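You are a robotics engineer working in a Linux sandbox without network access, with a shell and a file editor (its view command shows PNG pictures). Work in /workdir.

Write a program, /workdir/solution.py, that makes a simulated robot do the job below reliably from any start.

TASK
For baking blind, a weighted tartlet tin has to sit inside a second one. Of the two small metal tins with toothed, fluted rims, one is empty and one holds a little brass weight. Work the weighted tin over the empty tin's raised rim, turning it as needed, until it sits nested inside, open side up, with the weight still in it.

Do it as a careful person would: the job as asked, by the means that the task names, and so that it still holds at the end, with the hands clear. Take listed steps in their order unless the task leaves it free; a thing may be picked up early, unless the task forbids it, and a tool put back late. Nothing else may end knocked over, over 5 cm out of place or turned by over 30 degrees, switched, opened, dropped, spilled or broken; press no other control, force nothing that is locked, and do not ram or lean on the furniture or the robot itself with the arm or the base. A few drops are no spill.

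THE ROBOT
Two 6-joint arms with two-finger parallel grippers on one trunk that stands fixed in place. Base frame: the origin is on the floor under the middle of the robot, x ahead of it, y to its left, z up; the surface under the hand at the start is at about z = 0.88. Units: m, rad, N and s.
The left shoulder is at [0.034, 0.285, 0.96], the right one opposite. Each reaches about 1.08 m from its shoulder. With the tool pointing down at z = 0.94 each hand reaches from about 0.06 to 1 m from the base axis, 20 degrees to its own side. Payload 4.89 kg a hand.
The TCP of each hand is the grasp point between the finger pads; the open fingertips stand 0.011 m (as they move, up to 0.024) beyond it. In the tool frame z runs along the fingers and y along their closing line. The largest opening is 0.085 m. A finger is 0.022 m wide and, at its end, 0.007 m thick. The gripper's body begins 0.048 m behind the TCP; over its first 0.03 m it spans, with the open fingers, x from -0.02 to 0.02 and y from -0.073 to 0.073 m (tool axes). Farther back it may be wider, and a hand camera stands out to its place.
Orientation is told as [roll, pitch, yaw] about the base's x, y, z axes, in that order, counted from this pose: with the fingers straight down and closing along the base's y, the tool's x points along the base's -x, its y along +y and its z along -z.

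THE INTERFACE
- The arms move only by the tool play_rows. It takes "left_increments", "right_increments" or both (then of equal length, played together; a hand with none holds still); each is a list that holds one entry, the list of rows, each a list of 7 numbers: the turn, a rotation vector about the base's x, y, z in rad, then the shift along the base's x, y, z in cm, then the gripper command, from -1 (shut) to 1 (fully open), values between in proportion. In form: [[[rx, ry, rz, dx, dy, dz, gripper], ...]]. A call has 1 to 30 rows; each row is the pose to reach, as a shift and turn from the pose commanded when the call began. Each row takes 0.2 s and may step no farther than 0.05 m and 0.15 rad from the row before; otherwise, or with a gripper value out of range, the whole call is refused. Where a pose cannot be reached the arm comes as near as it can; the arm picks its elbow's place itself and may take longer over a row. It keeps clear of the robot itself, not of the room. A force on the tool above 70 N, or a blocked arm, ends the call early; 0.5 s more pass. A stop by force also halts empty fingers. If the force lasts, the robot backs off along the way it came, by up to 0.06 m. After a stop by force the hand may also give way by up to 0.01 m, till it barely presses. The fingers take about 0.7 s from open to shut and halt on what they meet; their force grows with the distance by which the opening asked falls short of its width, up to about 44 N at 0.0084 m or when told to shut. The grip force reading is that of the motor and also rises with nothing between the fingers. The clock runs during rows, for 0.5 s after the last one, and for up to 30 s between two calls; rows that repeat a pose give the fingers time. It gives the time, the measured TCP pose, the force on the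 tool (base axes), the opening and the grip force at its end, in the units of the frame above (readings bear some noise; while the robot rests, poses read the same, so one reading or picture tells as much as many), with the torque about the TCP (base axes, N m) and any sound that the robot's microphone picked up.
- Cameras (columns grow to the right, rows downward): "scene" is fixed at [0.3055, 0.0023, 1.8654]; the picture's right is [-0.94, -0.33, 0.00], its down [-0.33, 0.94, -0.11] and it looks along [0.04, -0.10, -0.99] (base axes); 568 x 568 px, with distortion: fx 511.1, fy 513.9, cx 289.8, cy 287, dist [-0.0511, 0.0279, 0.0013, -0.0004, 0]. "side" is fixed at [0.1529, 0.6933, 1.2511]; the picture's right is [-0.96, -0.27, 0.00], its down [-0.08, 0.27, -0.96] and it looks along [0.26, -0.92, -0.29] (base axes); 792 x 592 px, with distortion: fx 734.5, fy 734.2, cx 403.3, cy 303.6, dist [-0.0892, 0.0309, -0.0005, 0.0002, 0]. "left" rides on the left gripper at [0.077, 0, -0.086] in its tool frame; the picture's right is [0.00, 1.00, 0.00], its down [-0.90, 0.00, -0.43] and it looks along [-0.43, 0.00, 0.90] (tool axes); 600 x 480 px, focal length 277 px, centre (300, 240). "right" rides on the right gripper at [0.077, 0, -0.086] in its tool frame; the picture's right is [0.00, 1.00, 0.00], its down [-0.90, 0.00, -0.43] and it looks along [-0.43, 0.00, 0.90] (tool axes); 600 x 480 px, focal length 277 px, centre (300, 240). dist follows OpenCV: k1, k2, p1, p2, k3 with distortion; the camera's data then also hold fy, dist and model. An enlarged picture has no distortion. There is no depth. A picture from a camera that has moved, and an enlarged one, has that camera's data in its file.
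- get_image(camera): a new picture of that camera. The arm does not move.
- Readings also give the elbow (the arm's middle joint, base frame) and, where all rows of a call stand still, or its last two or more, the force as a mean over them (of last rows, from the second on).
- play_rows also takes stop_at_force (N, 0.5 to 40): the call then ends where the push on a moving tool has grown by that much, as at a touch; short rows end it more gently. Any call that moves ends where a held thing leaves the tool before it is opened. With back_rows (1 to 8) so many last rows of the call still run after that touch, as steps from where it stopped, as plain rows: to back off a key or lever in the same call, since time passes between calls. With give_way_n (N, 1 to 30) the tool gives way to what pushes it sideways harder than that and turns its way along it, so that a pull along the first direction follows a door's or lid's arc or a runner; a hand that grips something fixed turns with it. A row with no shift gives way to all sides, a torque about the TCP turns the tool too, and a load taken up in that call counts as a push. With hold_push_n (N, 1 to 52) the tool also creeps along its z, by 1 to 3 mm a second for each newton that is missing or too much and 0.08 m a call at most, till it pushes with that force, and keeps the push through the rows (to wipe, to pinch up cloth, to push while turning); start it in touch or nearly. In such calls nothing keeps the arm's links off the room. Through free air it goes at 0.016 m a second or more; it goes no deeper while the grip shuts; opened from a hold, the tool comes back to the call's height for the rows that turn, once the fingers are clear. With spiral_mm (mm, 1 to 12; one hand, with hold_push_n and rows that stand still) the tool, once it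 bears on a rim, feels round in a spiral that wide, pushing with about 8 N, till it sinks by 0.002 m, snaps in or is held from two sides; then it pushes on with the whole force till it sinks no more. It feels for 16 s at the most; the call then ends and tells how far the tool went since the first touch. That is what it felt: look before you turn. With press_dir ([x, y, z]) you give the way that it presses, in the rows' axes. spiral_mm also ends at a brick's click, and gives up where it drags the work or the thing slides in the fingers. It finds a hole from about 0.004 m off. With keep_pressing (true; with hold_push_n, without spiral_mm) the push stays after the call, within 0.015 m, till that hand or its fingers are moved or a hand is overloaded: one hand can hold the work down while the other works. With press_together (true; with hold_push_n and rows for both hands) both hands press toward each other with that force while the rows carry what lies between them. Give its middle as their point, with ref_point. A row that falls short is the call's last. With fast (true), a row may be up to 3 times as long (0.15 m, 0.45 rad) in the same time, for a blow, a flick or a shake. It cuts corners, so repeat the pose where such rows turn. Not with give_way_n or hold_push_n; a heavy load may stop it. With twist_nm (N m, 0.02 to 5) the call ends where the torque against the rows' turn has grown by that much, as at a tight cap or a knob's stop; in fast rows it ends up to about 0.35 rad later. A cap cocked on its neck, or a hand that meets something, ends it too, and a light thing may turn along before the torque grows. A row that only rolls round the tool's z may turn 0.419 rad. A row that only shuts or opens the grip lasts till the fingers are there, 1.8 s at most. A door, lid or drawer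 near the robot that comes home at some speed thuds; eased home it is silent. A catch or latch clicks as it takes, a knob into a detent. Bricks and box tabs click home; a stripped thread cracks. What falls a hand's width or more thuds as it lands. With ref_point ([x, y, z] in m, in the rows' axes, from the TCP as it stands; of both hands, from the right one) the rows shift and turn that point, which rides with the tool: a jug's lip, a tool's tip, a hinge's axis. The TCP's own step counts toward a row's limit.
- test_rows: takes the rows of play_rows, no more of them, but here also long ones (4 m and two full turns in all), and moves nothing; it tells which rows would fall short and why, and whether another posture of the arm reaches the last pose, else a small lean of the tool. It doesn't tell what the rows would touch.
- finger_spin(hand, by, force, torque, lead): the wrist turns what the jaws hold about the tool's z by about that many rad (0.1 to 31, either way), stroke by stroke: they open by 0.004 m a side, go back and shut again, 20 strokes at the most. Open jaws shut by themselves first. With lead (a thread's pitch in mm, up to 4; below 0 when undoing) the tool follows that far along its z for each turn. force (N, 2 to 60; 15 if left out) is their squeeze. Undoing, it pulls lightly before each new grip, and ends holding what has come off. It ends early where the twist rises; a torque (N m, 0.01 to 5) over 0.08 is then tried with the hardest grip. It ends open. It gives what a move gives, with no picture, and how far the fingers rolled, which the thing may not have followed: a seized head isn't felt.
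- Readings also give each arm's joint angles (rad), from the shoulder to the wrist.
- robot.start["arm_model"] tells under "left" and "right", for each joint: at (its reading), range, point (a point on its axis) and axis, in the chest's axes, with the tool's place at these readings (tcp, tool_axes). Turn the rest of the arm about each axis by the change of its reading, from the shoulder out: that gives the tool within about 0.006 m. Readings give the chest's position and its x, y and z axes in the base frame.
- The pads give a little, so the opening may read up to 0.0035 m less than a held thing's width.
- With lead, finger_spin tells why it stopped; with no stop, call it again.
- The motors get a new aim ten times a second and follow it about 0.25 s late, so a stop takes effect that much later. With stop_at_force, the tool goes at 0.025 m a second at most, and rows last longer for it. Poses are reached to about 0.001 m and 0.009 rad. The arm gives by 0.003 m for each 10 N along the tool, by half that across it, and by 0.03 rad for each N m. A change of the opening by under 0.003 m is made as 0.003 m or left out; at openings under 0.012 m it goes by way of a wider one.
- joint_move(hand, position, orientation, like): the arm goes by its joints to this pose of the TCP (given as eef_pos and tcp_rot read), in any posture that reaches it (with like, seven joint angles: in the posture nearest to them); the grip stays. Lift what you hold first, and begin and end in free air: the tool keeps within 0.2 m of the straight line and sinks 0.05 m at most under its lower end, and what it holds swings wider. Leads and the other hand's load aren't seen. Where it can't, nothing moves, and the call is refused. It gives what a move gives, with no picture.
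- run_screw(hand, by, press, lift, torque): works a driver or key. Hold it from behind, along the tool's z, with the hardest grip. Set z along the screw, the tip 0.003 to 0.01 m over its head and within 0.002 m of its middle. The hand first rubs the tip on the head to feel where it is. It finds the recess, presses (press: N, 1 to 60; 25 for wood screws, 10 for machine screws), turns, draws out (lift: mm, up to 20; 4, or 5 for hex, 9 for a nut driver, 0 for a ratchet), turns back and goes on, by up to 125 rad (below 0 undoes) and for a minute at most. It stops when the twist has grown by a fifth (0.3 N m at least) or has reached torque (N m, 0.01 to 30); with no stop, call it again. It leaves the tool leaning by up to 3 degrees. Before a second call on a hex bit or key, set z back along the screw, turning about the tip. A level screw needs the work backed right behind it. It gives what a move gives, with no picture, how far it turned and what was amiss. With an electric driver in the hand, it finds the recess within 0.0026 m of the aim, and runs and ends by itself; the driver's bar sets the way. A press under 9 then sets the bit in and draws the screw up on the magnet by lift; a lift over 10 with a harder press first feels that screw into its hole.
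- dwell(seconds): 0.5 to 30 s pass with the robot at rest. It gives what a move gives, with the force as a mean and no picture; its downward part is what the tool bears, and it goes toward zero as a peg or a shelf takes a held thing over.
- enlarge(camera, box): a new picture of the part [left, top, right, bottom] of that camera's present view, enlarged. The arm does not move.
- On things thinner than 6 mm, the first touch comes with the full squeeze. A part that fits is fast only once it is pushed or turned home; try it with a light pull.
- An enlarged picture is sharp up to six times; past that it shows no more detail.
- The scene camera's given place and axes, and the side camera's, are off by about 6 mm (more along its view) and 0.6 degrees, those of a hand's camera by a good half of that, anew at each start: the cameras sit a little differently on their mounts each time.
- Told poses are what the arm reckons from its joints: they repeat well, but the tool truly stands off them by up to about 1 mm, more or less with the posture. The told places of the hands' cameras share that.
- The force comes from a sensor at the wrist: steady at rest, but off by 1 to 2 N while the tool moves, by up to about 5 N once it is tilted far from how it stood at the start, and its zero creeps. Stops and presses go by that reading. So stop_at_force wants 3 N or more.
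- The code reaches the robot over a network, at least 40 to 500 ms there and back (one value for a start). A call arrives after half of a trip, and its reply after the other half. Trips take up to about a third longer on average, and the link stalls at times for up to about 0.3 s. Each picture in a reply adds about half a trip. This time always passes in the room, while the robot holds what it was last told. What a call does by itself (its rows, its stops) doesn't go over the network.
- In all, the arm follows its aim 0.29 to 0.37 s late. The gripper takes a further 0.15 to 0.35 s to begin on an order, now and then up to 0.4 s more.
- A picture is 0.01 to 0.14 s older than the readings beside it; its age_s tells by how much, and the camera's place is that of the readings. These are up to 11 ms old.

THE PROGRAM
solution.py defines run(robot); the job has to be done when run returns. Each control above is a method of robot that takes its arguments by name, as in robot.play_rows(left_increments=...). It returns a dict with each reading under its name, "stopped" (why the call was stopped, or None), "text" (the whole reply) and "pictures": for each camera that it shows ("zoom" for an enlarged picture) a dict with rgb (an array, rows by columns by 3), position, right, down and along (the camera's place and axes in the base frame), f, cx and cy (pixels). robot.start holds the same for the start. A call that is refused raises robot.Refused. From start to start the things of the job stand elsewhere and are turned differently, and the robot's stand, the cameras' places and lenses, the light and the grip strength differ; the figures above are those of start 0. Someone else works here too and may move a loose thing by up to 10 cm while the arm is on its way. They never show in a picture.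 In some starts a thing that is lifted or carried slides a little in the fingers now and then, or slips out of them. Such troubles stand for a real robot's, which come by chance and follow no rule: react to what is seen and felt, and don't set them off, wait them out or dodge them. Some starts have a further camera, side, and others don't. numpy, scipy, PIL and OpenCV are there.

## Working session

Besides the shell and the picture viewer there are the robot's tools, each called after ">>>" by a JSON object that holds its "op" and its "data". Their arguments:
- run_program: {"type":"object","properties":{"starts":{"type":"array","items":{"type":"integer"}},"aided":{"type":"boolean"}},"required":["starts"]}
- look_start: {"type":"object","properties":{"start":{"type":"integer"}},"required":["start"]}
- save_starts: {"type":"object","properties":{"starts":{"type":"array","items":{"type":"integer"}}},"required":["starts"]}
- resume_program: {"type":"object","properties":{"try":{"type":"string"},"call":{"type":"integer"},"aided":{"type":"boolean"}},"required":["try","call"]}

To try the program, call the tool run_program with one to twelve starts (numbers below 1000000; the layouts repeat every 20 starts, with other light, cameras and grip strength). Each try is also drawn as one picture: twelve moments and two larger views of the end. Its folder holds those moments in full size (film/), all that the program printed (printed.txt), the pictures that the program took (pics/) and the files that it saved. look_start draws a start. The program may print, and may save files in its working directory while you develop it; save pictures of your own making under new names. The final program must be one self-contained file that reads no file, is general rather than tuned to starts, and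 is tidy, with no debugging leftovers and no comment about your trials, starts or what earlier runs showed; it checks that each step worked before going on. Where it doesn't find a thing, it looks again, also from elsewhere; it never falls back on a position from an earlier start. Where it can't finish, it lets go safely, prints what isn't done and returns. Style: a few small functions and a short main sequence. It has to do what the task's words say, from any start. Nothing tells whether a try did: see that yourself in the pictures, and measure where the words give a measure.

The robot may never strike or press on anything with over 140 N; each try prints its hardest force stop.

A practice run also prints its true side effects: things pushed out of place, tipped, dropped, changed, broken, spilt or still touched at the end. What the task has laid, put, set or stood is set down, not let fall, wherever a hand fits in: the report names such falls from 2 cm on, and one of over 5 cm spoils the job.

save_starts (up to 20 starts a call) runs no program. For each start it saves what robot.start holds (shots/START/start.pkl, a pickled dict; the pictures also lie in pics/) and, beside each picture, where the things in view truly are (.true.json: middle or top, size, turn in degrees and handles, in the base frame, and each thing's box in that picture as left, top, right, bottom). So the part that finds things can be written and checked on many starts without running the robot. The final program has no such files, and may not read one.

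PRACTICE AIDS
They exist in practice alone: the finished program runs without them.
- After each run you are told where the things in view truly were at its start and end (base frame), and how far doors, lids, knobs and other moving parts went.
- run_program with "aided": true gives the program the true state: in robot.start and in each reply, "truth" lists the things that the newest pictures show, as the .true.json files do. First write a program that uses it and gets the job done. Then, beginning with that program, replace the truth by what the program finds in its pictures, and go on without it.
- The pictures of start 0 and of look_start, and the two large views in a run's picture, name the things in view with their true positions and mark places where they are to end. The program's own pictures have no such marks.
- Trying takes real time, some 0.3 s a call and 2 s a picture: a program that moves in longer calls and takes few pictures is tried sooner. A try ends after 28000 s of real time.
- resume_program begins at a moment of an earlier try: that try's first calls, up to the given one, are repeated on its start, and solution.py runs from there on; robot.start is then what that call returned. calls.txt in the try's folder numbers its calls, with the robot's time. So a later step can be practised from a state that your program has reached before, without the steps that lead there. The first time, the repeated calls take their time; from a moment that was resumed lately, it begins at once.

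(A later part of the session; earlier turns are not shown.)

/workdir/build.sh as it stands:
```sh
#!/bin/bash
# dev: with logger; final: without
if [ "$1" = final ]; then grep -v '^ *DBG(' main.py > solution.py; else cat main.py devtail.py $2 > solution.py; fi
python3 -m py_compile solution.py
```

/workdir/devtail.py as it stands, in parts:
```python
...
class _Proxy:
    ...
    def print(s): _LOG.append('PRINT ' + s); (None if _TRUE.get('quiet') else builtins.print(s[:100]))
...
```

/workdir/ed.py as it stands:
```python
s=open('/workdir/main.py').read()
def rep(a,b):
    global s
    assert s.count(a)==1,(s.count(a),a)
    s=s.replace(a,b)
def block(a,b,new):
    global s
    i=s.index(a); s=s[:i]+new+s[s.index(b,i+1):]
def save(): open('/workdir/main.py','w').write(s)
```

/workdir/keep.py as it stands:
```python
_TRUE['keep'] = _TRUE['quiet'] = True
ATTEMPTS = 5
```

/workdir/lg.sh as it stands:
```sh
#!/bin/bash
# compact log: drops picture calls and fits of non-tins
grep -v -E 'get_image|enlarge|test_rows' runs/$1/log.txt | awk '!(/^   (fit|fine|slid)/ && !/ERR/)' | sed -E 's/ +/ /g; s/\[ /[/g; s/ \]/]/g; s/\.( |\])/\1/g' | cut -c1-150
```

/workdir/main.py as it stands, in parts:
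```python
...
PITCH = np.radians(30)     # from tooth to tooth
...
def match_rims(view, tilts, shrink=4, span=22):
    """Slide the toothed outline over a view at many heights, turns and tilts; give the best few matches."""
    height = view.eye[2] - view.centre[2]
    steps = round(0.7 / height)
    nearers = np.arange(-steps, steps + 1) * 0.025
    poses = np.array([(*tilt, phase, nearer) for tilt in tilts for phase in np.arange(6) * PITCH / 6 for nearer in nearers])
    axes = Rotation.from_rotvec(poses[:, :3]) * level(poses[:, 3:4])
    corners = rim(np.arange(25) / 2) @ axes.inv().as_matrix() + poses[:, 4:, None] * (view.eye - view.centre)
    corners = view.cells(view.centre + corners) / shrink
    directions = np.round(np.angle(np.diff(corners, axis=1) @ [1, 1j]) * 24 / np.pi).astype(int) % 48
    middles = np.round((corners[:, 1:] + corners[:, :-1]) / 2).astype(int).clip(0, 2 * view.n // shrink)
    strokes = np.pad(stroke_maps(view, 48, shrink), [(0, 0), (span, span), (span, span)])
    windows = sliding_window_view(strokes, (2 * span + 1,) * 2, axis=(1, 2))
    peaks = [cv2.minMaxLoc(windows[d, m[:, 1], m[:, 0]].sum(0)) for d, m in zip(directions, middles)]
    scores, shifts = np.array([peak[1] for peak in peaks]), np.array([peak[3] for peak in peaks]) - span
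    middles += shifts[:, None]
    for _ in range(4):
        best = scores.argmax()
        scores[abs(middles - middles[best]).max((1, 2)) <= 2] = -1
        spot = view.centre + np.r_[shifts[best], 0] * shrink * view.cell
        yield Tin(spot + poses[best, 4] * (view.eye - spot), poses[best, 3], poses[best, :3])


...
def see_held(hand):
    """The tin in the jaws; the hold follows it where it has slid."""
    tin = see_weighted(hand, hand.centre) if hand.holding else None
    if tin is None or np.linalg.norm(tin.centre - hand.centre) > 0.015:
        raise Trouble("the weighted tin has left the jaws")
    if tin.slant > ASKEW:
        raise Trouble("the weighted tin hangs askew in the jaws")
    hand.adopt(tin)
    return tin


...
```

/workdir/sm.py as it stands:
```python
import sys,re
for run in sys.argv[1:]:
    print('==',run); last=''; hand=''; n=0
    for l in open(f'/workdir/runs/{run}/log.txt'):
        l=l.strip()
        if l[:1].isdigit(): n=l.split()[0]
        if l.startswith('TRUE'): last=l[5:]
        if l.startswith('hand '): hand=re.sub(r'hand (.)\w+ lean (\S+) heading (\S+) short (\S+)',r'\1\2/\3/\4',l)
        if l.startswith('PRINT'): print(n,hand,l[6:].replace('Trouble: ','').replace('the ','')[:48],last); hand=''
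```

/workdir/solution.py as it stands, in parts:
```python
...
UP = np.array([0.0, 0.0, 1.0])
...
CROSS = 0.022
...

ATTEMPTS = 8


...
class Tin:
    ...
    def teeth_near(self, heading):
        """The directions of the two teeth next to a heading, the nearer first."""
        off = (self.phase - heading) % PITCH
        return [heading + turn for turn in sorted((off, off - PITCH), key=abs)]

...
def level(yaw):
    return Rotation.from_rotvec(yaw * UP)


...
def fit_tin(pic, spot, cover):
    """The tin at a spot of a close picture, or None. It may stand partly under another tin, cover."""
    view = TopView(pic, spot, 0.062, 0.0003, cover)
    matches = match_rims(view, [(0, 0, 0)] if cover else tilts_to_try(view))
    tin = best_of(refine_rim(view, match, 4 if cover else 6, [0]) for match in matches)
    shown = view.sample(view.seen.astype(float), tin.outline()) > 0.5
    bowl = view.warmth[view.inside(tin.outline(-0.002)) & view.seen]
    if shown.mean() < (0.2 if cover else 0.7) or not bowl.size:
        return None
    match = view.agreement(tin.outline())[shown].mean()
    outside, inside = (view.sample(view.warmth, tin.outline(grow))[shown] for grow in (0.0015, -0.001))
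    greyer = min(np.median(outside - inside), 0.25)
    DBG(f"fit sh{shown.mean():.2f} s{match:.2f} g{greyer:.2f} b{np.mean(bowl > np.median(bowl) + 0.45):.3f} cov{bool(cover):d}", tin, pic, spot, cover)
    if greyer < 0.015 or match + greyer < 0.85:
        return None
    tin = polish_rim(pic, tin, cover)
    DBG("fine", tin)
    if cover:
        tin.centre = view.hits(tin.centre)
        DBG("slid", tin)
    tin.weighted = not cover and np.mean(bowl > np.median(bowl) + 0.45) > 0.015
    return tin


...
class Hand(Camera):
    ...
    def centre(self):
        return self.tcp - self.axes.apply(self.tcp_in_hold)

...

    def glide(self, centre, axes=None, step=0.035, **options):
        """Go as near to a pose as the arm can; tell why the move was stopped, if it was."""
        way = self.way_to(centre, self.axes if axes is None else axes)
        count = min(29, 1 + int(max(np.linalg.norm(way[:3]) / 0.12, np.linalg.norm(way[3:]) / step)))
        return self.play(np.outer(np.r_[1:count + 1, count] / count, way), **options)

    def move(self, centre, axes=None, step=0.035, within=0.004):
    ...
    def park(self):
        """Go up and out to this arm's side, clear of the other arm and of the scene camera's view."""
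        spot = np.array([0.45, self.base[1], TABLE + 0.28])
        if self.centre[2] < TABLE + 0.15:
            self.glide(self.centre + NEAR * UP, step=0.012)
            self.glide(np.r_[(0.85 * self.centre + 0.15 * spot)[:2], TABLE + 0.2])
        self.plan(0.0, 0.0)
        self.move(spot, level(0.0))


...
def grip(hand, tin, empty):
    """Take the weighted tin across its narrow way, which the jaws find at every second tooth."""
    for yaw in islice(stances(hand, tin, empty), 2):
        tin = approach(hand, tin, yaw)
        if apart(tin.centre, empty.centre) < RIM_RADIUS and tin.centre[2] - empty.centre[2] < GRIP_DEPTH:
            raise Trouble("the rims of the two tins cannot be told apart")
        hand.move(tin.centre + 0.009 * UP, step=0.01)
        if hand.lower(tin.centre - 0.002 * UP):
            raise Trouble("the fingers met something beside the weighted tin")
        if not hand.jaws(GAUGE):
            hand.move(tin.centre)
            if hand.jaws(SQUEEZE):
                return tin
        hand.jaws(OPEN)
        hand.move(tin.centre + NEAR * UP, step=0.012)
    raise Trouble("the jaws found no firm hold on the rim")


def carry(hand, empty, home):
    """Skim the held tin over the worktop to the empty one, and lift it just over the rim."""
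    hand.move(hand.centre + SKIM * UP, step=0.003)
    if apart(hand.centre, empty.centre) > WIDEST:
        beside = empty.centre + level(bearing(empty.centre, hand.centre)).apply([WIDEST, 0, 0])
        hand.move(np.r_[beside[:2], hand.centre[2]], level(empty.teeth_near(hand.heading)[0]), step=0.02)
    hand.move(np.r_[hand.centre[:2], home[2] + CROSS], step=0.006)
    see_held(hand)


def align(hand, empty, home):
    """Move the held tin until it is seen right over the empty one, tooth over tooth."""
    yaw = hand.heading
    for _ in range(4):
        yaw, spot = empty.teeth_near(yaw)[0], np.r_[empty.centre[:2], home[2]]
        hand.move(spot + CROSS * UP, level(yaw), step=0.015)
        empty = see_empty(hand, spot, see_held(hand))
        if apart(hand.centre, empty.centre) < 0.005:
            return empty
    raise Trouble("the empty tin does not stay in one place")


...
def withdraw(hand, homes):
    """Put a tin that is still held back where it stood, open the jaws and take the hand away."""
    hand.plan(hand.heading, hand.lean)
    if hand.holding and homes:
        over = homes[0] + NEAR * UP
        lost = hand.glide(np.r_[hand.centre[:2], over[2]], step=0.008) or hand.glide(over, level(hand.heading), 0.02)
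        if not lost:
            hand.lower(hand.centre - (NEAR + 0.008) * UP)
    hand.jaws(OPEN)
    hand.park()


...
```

```bash
cd /workdir && sed -i "s/        if l.startswith('PRINT')/        if l.startswith('stance'): hand+=re.sub(r'stance lean (\\\\S+) yaw (\\\\S+) best (\\\\S+)',r' \\\\1:\\\\2~\\\\3',l)\n&/" sm.py && python3 sm.py 019_start26 019_start3 019_start177 019_start41 | sed -E 's/weighted tin //; s/hand.s camera does not show/NOSHOW/; s/with weight in.*i \(/(/' | cut -c1-170 | uniq -f1
```

```text
== 019_start26
56 r0/0/0 0:-0~0 DROP 0.016 (283,-198,901 y120 t23) (281,-202,889 y178 t0) (276,-209,899 y89 t23)
104 r0/0/0 0:57~57 hangs askew in jaws (358,100,889 y59 t0) (281,-203,889 y178 t0) (351,101,893 y27 t0)
153 r0/0/0 0:-1~0 RECOVERED (280,-202,900 y59 t1) (280,-202,889 y178 t0) (273,-200,904 y26 t1)
189 r0/0/0 0:-1~0 DROP 0.045 (290,-159,898 y45 t27) (280,-206,889 y180 t0) (288,-141,896 y18 t57)
249 r0/0/0 0:78~86 0:108~86 hangs askew in jaws (340,103,889 y-61 t0) (280,-206,889 y180 t0) (350,109,893 y-72 t0)
297 r0/0/0 0:-1~0 RECOVERED (280,-206,900 y-60 t0) (280,-206,889 y180 t0) (289,-200,904 y-71 t0)
334 r0/0/0 0:-0~0 DROP 0.007 (279,-203,899 y-62 t13) (280,-205,889 y179 t0) (286,-214,901 y-64 t13)
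376 r0/0/0 0:-62~-49 hangs askew in jaws (347,99,889 y0 t0) (280,-205,889 y179 t0) (356,100,893 y-2 t0)
425 r0/0/0 0:0~0 RECOVERED (280,-205,900 y-1 t0) (280,-205,889 y179 t0) (289,-204,904 y-3 t0)
461 r0/0/0 0:-1~0 DROP 0.022 (286,-183,907 y-3 t0) (280,-206,889 y179 t0) (297,-180,911 y-2 t0)
521 r0/0/0 0:-4~0 RECOVERED (280,-207,900 y-1 t1) (280,-207,889 y179 t0) (291,-204,904 y1 t1)
569 r0/0/0 0:-1~0 DROP 0.011 (281,-202,901 y-2 t20) (280,-205,889 y178 t0) (274,-214,900 y64 t20)
569  Not done: is not nested in empty on (281,-202,901 y-2 t20) (280,-205,889 y178 t0) (274,-214,900 y64 t20)
== 019_start3
55 l0/0/0 0:-0~0 DROP 0.007 (439,48,901 y116 t23) (441,44,889 y115 t0) (447,30,900 y149 t60)
85 l0/0/0 0:-64~-65 hangs askew in jaws (392,147,889 y-179 t0) (441,44,889 y115 t0) (402,147,893 y-169 t0)
132 l0/0/0 0:1~0 RECOVERED (441,43,900 y176 t1) (441,43,889 y116 t0) (451,42,904 y-174 t1)
178 l0/0/0 0:-5~0 DROP 0.045 (427,102,889 y-161 t0) (442,39,889 y117 t0) (423,111,892 y-71 t90)
234 l0/0/0 0:-71~-76 0:-101~-76 RECOVERED (442,39,900 y-64 t2) (441,39,889 y116 t0) (433,34,903 y18 t88)
280 l0/0/0 0:-4~0 DROP 0.016 (439,43,901 y-64 t23) (441,38,889 y117 t0) (444,29,898 y149 t109)
321 l0/0/0 0:-65~-68 hangs askew in jaws (392,150,889 y0 t0) (440,38,889 y116 t0) (393,163,892 y-70 t90)
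368 l0/0/0 0:0~0 RECOVERED (440,38,900 y-4 t0) (440,38,889 y116 t0) (443,49,903 y-74 t90)
414 l0/0/0 0:-4~0 DROP 0.022 (434,57,907 y-4 t0) (441,37,889 y116 t0) (436,68,910 y-77 t90)
459 l0/0/0 0:-5~0 RECOVERED (441,37,900 y-3 t1) (441,37,889 y116 t0) (442,50,902 y-79 t89)
505 l0/0/0 0:-3~0 DROP 0.011 (439,41,901 y-3 t22) (441,36,889 y116 t0) (444,27,898 y-79 t99)
546 l0/0/0 0:-65~-69 hangs askew in jaws (393,150,889 y60 t0) (441,35,889 y116 t0) (382,158,892 y-30 t90)
546  Not done: is not nested in empty on (393,150,889 y60 t0) (441,35,889 y116 t0) (382,158,892 y-30 t90)
== 019_start177
55 r15/18/0 15:15~18 15:45~18 stopped in row 6 (right hand): held thing left t (865,25,889 y162 t0) (943,-124,889 y-34 t0) (867,22,893 y128 t0)
108 r15/18/0 15:13~18 15:43~18 DROP 0.011 (938,-120,901 y149 t24) (942,-123,889 y-34 t0) (949,-128,899 y107 t24)
155 r15/19/0 15:-31~-33 hangs askew in jaws (902,-67,889 y161 t0) (943,-123,889 y-33 t0) (902,-71,893 y122 t0)
216 r15/18/0 15:-49~-54 15:-19~-54 RECOVERED (943,-123,900 y-153 t1) (942,-123,889 y-34 t0) (945,-126,904 y169 t1)
262 r15/18/0 15:-3~0 15:27~0 DROP 0.045 (916,-78,889 y-151 t0) (946,-130,889 y-28 t0) (907,-74,892 y-60 t90)
315 r15/18/0 15:-31~-60 RECOVERED (945,-130,900 y-89 t0) (945,-130,889 y-29 t0) (938,-135,903 y4 t90)
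361 r15/18/0 15:2~0 15:-28~0 DROP 0.007 (942,-125,901 y-28 t23) (947,-127,889 y-28 t0) (954,-133,898 y-167 t112)
392 r15/18/0 15:-28~-29 hangs askew in jaws (911,-77,889 y-19 t0) (949,-134,889 y-26 t0) (911,-64,892 y-84 t90)
456 r15/18/0 15:-48~-56 15:-18~-56 RECOVERED (949,-134,900 y4 t0) (949,-134,889 y-26 t0) (947,-125,903 y-61 t90)
493 r15/18/0 15:4~-0 DROP 0.022 (923,-99,898 y3 t28) (951,-134,889 y-26 t0) (701,180,888 y-48 t90)
549  no camera shows both tin with weight in it and e (923,-99,898 y3 t28) (951,-134,889 y-26 t0) (701,180,888 y-48 t90)
605  Not done: is not nested in empty on (923,-99,898 y3 t28) (951,-134,889 y-26 t0) (701,180,888 y-48 t90)
== 019_start41
71 r25/24/0 25:15~24 25:45~24 DROP 0.022 (932,-15,907 y150 t0) (947,-34,889 y-149 t0) (932,-16,911 y120 t0)
131 r25/24/0 25:-0~-0 25:30~-0 RECOVERED (947,-34,900 y151 t1) (947,-34,889 y-150 t0) (947,-35,904 y121 t1)
194 r25/24/0 25:1~-0 30:-29~-0 DROP 0.011 (943,-31,901 y-148 t23) (947,-34,889 y-150 t0) (955,-38,899 y-174 t23)
237 r25/24/0 30:-30~-32 NOSHOW tin (877,33,889 y-97 t0) (947,-34,889 y-149 t0) (881,32,893 y-116 t0)
291 r25/24/0 25:23~24 RECOVERED (947,-34,900 y-89 t0) (947,-34,889 y-149 t0) (952,-34,904 y-108 t0)
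354 r25/24/0 25:1~0 30:-29~0 DROP 0.007 (943,-31,901 y-29 t22) (947,-33,889 y-150 t0) (955,-38,899 y-52 t23)
399 r25/24/0 30:-29~-28 NOSHOW tin (878,32,889 y23 t0) (947,-33,889 y-150 t0) (884,33,893 y-2 t0)
453 r25/24/0 25:23~24 RECOVERED (946,-33,900 y30 t2) (946,-33,889 y-151 t0) (952,-31,904 y5 t2)
515 r25/24/0 25:-0~-0 25:30~-0 DROP 0.016 (943,-31,901 y31 t23) (947,-33,889 y-151 t0) (954,-38,899 y61 t23)
557 r25/24/0 30:-31~-33 NOSHOW tin (877,32,889 y83 t0) (947,-33,889 y-152 t0) (885,36,893 y109 t0)
614 r25/24/0 25:23~24 RECOVERED (946,-34,900 y89 t1) (946,-34,889 y-152 t0) (953,-30,904 y115 t1)
676 r25/24/0 25:-1~0 25:29~0 DROP 0.045 (917,4,903 y88 t56) (947,-36,889 y-153 t0) (915,21,892 y47 t89)
676  Not done: is not nested in empty on (917,4,903 y88 t56) (947,-36,889 y-153 t0) (915,21,892 y47 t89)
```

```bash
cd /workdir && cp main.py main_v4.py; ./lg.sh 019_start177 | awk '/^14[0-9] /,/^155 /' | grep -v -E 'fit|slid' | tail -22;  echo; ./lg.sh 019_start177 | awk '/^4[7-9] /,/^53 /' | grep -v -E 'fit|slid' | tail -12
```

```text
140 r t209.4 [0.9381, -0.12, 0.922] r[-0 -15 -31] Fz0.0 g0.0634/0.1 
141 r t210.8 [0.938, -0.1199, 0.922] r[-0 -15 -31] Fz0.2 g0.0572/18.8 
 TRUE (938,-120,901 y149 t24) (943,-123,889 y-33 t0) (950,-127,899 y107 t24)
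142 r t212.1 [0.9382, -0.12, 0.9267] r[-0 -15 -31] Fz0.1 g0.0572/19.6 
 TRUE (938,-120,905 y149 t24) (943,-123,889 y-33 t0) (950,-127,904 y107 t24)
143 r t213.3 [0.9382, -0.1201, 0.9327] r[-0 -15 -31] Fz-0.2 g0.0572/19.4 
 TRUE (938,-120,911 y149 t24) (943,-123,889 y-33 t0) (950,-127,910 y107 t24)
 fine [943.1 -121.8 914.5] ph26.9 t[11.9 19.5] ERR [2.8 -0.4 -2.8] tt24
150 r t228.8 [0.9383, -0.1201, 0.9451] r[-0 -15 -31] Fz-0.1 g0.0572/19.3 
 TRUE (938,-120,924 y149 t24) (943,-123,889 y-33 t0) (950,-127,922 y107 t24)
151 r t230.5 [0.8879, -0.0324, 0.9447] r[-0 -15 -12] Fz-0.7 g0.0511/0.0 row 6 (right hand): the held thing left the tool;
 TRUE (902,-67,889 y161 t0) (943,-123,889 y-33 t0) (902,-71,893 y122 t0)
152 r t232.0 [0.8876, -0.032, 0.9448] r[-0 -15 -12] Fz-0.2 g0.076/0.0 
153 r t233.6 [0.8881, -0.0321, 0.9797] r[-0 -15 -12] Fz-0.4 g0.076/0.0 
154 r t235.5 [0.8221, -0.0905, 1.0951] r[-0 -15 -12] Fz-0.6 g0.076/0.0 
155 r t239.5 [0.4497, -0.4198, 1.1727] r[-0 -0 -0] Fz-0.2 g0.076/0.1 

47 r t71.2 [0.8115, 0.1059, 0.9082] r[0 -15 45] Fz0.0 g0.0637/0.0 
48 r t72.3 [0.8115, 0.1062, 0.9103] r[0 -15 45] Fz0.1 g0.0637/0.1 
49 r t73.7 [0.8115, 0.1062, 0.9105] r[0 -15 45] Fz0.1 g0.0572/18.9 
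50 r t75.1 [0.8114, 0.106, 0.9149] r[0 -15 45] Fz-0.8 g0.0572/19.1 
 TRUE (813,107,894 y165 t0) (943,-124,889 y-34 t0) (813,106,898 y135 t0)
51 r t77.1 [0.8671, 0.0061, 0.9159] r[0 -15 34] Fz-0.2 g0.0418/0.1 row 6 (right hand): the held thing left the tool;
 TRUE (865,25,889 y162 t0) (943,-124,889 y-34 t0) (867,22,893 y128 t0)
52 r t78.2 [0.867, 0.0064, 0.9156] r[0 -15 34] Fz-0.6 g0.0763/0.0 
53 r t79.8 [0.8671, 0.0062, 0.9508] r[0 -15 34] Fz-0.7 g0.0763/0.0 
```

```bash
cd /workdir && cat > st2.py <<'EOF'
import re,glob,sys,numpy as np
R=[]
for f in sorted(sum((glob.glob(f'runs/{p}_*/log.txt') for p in sys.argv[1:]),[])):
    L=open(f).read().split('\n')
    for i,l in enumerate(L):
        m=re.match(r'   fit sh(\S+) s(\S+) g(\S+) b(\S+) cov(\d)',l)
        if m:
            sh,s,g,b,c=map(float,m.groups())
            R.append((s+min(g,.25),L[i+1].startswith('   fine'),f[5:-8],L[i-1],sh,s,g,b,c))
A=sorted(r for r in R if r[1]); print(len(A),'accepted'); [print(*r[2:]) for r in A[:8]]
N=sorted((r for r in R if not r[1] and r[6]>0.015),reverse=True); print(len(N),'rejected'); [print(*r[2:]) for r in N[:5]]
B=sorted((r[7],*r[2:4]) for r in A if not r[8]); print([b for b in B if 0.003<b[0]<0.035][:20])
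EOF
python3 st2.py 014 016 018; ls shots | wc -l
```

```text
445 accepted
016_start217 54 enlarge right 1.0 0.72 0.21 0.068 0.0
016_start121 57 enlarge right 1.0 0.69 0.26 0.09 0.0
016_start121       TRUE (942,-36,915 y151 t2) (947,-33,889 y-149 t0) (942,-36,919 y121 t2) 1.0 0.7 0.34 0.084 0.0
018_start221 58 enlarge right 1.0 0.7 0.35 0.088 0.0
018_start241 60 enlarge right 1.0 0.7 0.27 0.087 0.0
016_start197 57 enlarge right 1.0 0.75 0.21 0.074 0.0
018_start257 58 enlarge right 1.0 0.77 0.19 0.072 0.0
014_start41 57 enlarge right 1.0 0.72 0.34 0.09 0.0
19 rejected
016_start157 8 enlarge scene 0.6 0.41 0.33 0.056 1.0
014_start57 83 enlarge right 0.88 0.52 0.09 0.015 0.0
018_start257 8 enlarge scene 0.75 0.36 0.08 0.009 1.0
018_start31 5 enlarge scene 1.0 0.37 0.02 0.0 0.0
016_start197 4 enlarge scene 1.0 0.36 0.02 0.002 0.0
[]
20
```

```bash
cd /workdir && cat > e3.py <<'EOF'
from ed import *
rep('level(empty.teeth_near(hand.heading)[0]), step=0.02)','level(empty.teeth_near(hand.heading)[0]), GENTLE)')
rep('hand.move(spot + CROSS * UP, level(yaw), step=0.015)','hand.move(spot + CROSS * UP, level(yaw), GENTLE)')
rep('''        lost = hand.glide(np.r_[hand.centre[:2], over[2]], step=0.008) or hand.glide(over, level(hand.heading), 0.02)
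        if not lost:
''','''        stopped = hand.glide(np.r_[hand.centre[:2], over[2]], step=GENTLE)
        if not (stopped or hand.glide(over, level(hand.heading), GENTLE)):
''')
import ed
ed.s=ed.s.replace('step=0.012','step=GENTLE').replace('step=0.01)','step=GENTLE)').replace('step=0.035','step=BRISK')
rep('''ATTEMPTS = 8
''','''BRISK = 0.035              # lengths of a row of motion
GENTLE = 0.012

ATTEMPTS = 8
''')
rep('match + greyer < 0.85','match + greyer < 0.84')
save()
EOF
python3 e3.py && ./build.sh final && sed -n '/^# -* the job/,$p' solution.py; python3 -m pyflakes solution.py 2>&1 | head; awk 'length>120' solution.py; wc -l solution.py
```

```text
# ---------------------------------------------------------------- the job

def find_both(camera):
    weighted = camera.find(True)
    return weighted, weighted and camera.find(False, on_table(weighted.centre), cover=weighted)


def survey(scene, hands):
    """Both tins, as the scene camera shows them or else the hands' cameras from over the worktop."""
    for hand in sorted(hands, key=lambda hand: hand.centre[2]):
        hand.park()
    weighted, empty = find_both(scene)
    spots = [np.array([x, y, 0]) for x in (0.4, 0.65, 0.9) for y in (0.12, -0.12)]
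    for spot in [weighted.centre] + spots if weighted else spots:
        if empty:
            break
        hand = min(hands, key=lambda hand: apart(hand.base, spot))
        hand.glide(on_table(0.8 * spot + 0.2 * hand.base) + 0.22 * UP)
        weighted, empty = find_both(hand)
        hand.park()
    if not empty:
        raise Trouble("no camera shows both the tin with the weight in it and the empty one")
    return weighted, empty


def viewpoints(hand, spot):
    """Poses that turn and tip the hand about a spot."""
    for roll, turn in ((0, PITCH), (0.35, 0), (0, -PITCH), (-0.35, 0)):
        axes = Rotation.from_euler("xyz", [roll, -abs(roll) * min(hand.lean, 0.25), hand.heading + turn])
        yield spot + axes.apply(HIGH * UP), axes


def choose_hand(hands, weighted, empty):
    """A hand that reaches both tins, planned to lean as little as it can."""
    spots = on_table(weighted.centre), on_table(empty.centre)
    far = {hand: max(spots, key=lambda spot: apart(spot, hand.base)) for hand in hands}
    for lean in LEANS:
        for hand in sorted(hands, key=lambda hand: (not hand.calibrated, apart(far[hand], hand.base))):
            hand.plan(bearing(hand.base, far[hand]) if lean else 0.0, lean)
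            poses = [(spot + height * UP, level(hand.heading + turn))
                     for spot in spots for turn in (-PITCH, PITCH) for height in (HIGH + 0.01, -0.01)]
            if hand.reaches(poses):
                return hand
    raise Trouble("neither hand reaches both tins")


def stances(hand, weighted, empty):
    """Plan one hold after another that the arm reaches, the best first; give the tooth that each one faces.

    The fingers should stand on the level line of a tilted rim, and not between two close tins.
    """
    best, normal, leans = hand.heading, weighted.axes(0).apply(UP), LEANS[LEANS >= hand.lean]
    if apart(weighted.centre, empty.centre) < WIDEST:
        line = bearing(UP, normal) if weighted.slant > ASKEW else bearing(weighted.centre, empty.centre)
        best += (line - best + np.pi / 2) % np.pi - np.pi / 2
    for yaw in sorted(weighted.teeth_near(best)[0] + PITCH * np.arange(-3, 4), key=lambda yaw: abs(yaw - best)):
        if abs(level(-yaw).apply(normal)[1]) > 0.27:
            continue
        for lean in leans:
            hand.plan(hand.heading, lean)
            if hand.reaches([(weighted.centre + height * UP, level(yaw)) for height in (NEAR + 0.005, 0)]):
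                yield yaw
                break


def see_weighted(hand, spot):
    tin = hand.find(True, spot)
    if tin is None:
        raise Trouble("the hand's camera does not show the tin with the weight in it")
    return tin


def see_empty(hand, spot, weighted):
    tin = hand.find(False, spot, cover=weighted)
    if tin is None:
        raise Trouble("the hand's camera does not show the empty tin")
    return tin


def see_held(hand):
    """The tin in the jaws; the hold follows it where it has slid."""
    tin = see_weighted(hand, hand.centre) if hand.holding else None
    if tin is None or np.linalg.norm(tin.centre - hand.centre) > 0.015:
        raise Trouble("the weighted tin has left the jaws")
    if tin.slant > ASKEW:
        raise Trouble("the weighted tin hangs askew in the jaws")
    hand.adopt(tin)
    return tin


def calibrate(hand, tin):
    """Learn how the camera sits on the hand, by turning and tipping the hand over the standing tin."""
    equations, sights = [], []
    for pose in viewpoints(hand, tin.centre):
        hand.glide(*pose)
        tin = see_weighted(hand, tin.centre)
        equations.append(np.hstack([np.eye(3), -hand.tool.as_matrix()]))
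        sights.append(tin.centre)
    solution, misfit = np.linalg.lstsq(np.vstack(equations), np.hstack(sights), rcond=None)[:2]
    tin.centre = solution[:3]
    if misfit.sum() > 0.003 ** 2:
        raise Trouble("the looks at the weighted tin do not agree")
    hand.mount_error = solution[3:]
    return tin


def approach(hand, tin, yaw):
    """Bring the open jaws just over the weighted tin, square to the tooth at yaw, following it if it is moved."""
    for _ in range(4):
        goal, axes = tin.centre + NEAR * UP, level(tin.teeth_near(yaw)[0])
        if np.linalg.norm(goal - hand.centre) < 0.003 and (axes * hand.axes.inv()).magnitude() < 0.04:
            return tin
        hand.move(goal, axes)
        tin = see_weighted(hand, tin.centre)
    raise Trouble("the weighted tin does not stay in one place")


def look_closely(hand, weighted, empty):
    """Both tins as the hand's camera shows them from just above, unless one hides the other."""
    hidden = apart(weighted.centre, empty.centre) < RIM_RADIUS
    hand.move(on_table(weighted.centre) + HIGH * UP, level(hand.heading))
    weighted = see_weighted(hand, on_table(weighted.centre) + 0.005 * UP)
    if not hand.calibrated:
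        weighted = calibrate(hand, weighted)
    if hidden:
        return weighted, replace(empty, centre=on_table(weighted.centre))
    hand.move(empty.centre + HIGH * UP, level(hand.heading))
    empty = see_empty(hand, empty.centre, weighted)
    hand.move(weighted.centre + HIGH * UP)
    return weighted, empty


def grip(hand, tin, empty):
    """Take the weighted tin across its narrow way, which the jaws find at every second tooth."""
    for yaw in islice(stances(hand, tin, empty), 2):
        tin = approach(hand, tin, yaw)
        if apart(tin.centre, empty.centre) < RIM_RADIUS and tin.centre[2] - empty.centre[2] < GRIP_DEPTH:
            raise Trouble("the rims of the two tins cannot be told apart")
        hand.move(tin.centre + 0.009 * UP, step=GENTLE)
        if hand.lower(tin.centre - 0.002 * UP):
            raise Trouble("the fingers met something beside the weighted tin")
        if not hand.jaws(GAUGE):
            hand.move(tin.centre)
            if hand.jaws(SQUEEZE):
                return tin
        hand.jaws(OPEN)
        hand.move(tin.centre + NEAR * UP, step=GENTLE)
    raise Trouble("the jaws found no firm hold on the rim")


def carry(hand, empty, home):
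    """Skim the held tin over the worktop to the empty one, and lift it just over the rim."""
    hand.move(hand.centre + SKIM * UP, step=0.003)
    if apart(hand.centre, empty.centre) > WIDEST:
        beside = empty.centre + level(bearing(empty.centre, hand.centre)).apply([WIDEST, 0, 0])
        hand.move(np.r_[beside[:2], hand.centre[2]], level(empty.teeth_near(hand.heading)[0]), GENTLE)
    hand.move(np.r_[hand.centre[:2], home[2] + CROSS], step=0.006)
    see_held(hand)


def align(hand, empty, home):
    """Move the held tin until it is seen right over the empty one, tooth over tooth."""
    yaw = hand.heading
    for _ in range(4):
        yaw, spot = empty.teeth_near(yaw)[0], np.r_[empty.centre[:2], home[2]]
        hand.move(spot + CROSS * UP, level(yaw), GENTLE)
        empty = see_empty(hand, spot, see_held(hand))
        if apart(hand.centre, empty.centre) < 0.005:
            return empty
    raise Trouble("the empty tin does not stay in one place")


def seat(hand, empty):
    """Lower the held tin into the empty one, tooth over tooth, work it home under a light push and let go."""
    goal = empty.centre + NEST_RISE * UP
    hand.move(goal + 0.008 * UP, level(empty.teeth_near(hand.yaw)[0]), step=0.003, within=0.0007)
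    if not hand.lower(goal - 0.005 * UP, 0.001) or not hand.holding:
        raise Trouble("the weighted tin did not come to rest in the empty one")
    beats, fade = np.arange(1, 17), np.r_[np.linspace(1, 0, 14), 0, 0]
    rub = np.column_stack([0 * beats, 0 * beats, 0.04 * np.sin(0.7 * beats),
                           0.0012 * np.sin(beats), 0.0012 * np.cos(beats), 0 * beats])
    hand.play(rub * fade[:, None], hold_push_n=5, press_dir=[0, 0, -1])
    if hand.centre[2] > goal[2] + 0.005:
        raise Trouble("the weighted tin stays on the empty one's rim")
    hand.jaws(OPEN)


def check_nested(hand, empty):
    goal = empty.centre + NEST_RISE * UP
    hand.move(hand.centre + NEAR * UP, step=GENTLE)
    tin = see_weighted(hand, goal)
    if np.linalg.norm(tin.centre - goal) > 0.004 or tin.slant > ASKEW / 2:
        raise Trouble("the weighted tin does not sit squarely in the empty one")


def withdraw(hand, homes):
    """Put a tin that is still held back where it stood, open the jaws and take the hand away."""
    hand.plan(hand.heading, hand.lean)
    if hand.holding and homes:
        over = homes[0] + NEAR * UP
        stopped = hand.glide(np.r_[hand.centre[:2], over[2]], step=GENTLE)
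        if not (stopped or hand.glide(over, level(hand.heading), GENTLE)):
            hand.lower(hand.centre - (NEAR + 0.008) * UP)
    hand.jaws(OPEN)
    hand.park()


def attempt(scene, hands, homes):
    weighted, empty = survey(scene, hands)
    hand = choose_hand(hands, weighted, empty)
    try:
        weighted, empty = look_closely(hand, weighted, empty)
        homes.append(grip(hand, weighted, empty).centre)
        carry(hand, empty, homes[0])
        empty = align(hand, empty, homes[0])
        seat(hand, empty)
        check_nested(hand, empty)
    finally:
        withdraw(hand, homes)


def run(robot):
    scene, hands, homes = Camera(robot, "scene"), [Hand(robot, "left"), Hand(robot, "right")], []
    for _ in range(ATTEMPTS):
        try:
            attempt(scene, hands, homes)
            print("Done: the weighted tin sits nested in the empty one.")
            return
        except (Trouble, robot.Refused) as trouble:
            print(f"Trouble: {trouble}")
    print("Not done: the weighted tin is not nested in the empty one.")
python3.13: No module named pyflakes
    poses = np.array([(*tilt, phase, nearer) for tilt in tilts for phase in np.arange(6) * PITCH / 6 for nearer in nearers])
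638 solution.py
```

```bash
cd /workdir && cat > e4.py <<'EOF'
from ed import *
rep('''    nearers = np.arange(-steps, steps + 1) * 0.025
    poses = np.array([(*tilt, phase, nearer) for tilt in tilts for phase in np.arange(6) * PITCH / 6 for nearer in nearers])
''','''    phases, nearers = np.arange(6) * PITCH / 6, np.arange(-steps, steps + 1) * 0.025
    poses = np.array([(*tilt, phase, nearer) for tilt in tilts for phase in phases for nearer in nearers])
''')
save()
EOF
python3 e4.py && printf "_TRUE['keep'] = _TRUE['quiet'] = True\n" > keep.py && ./build.sh dev keep.py
```

```text
(no output)
```

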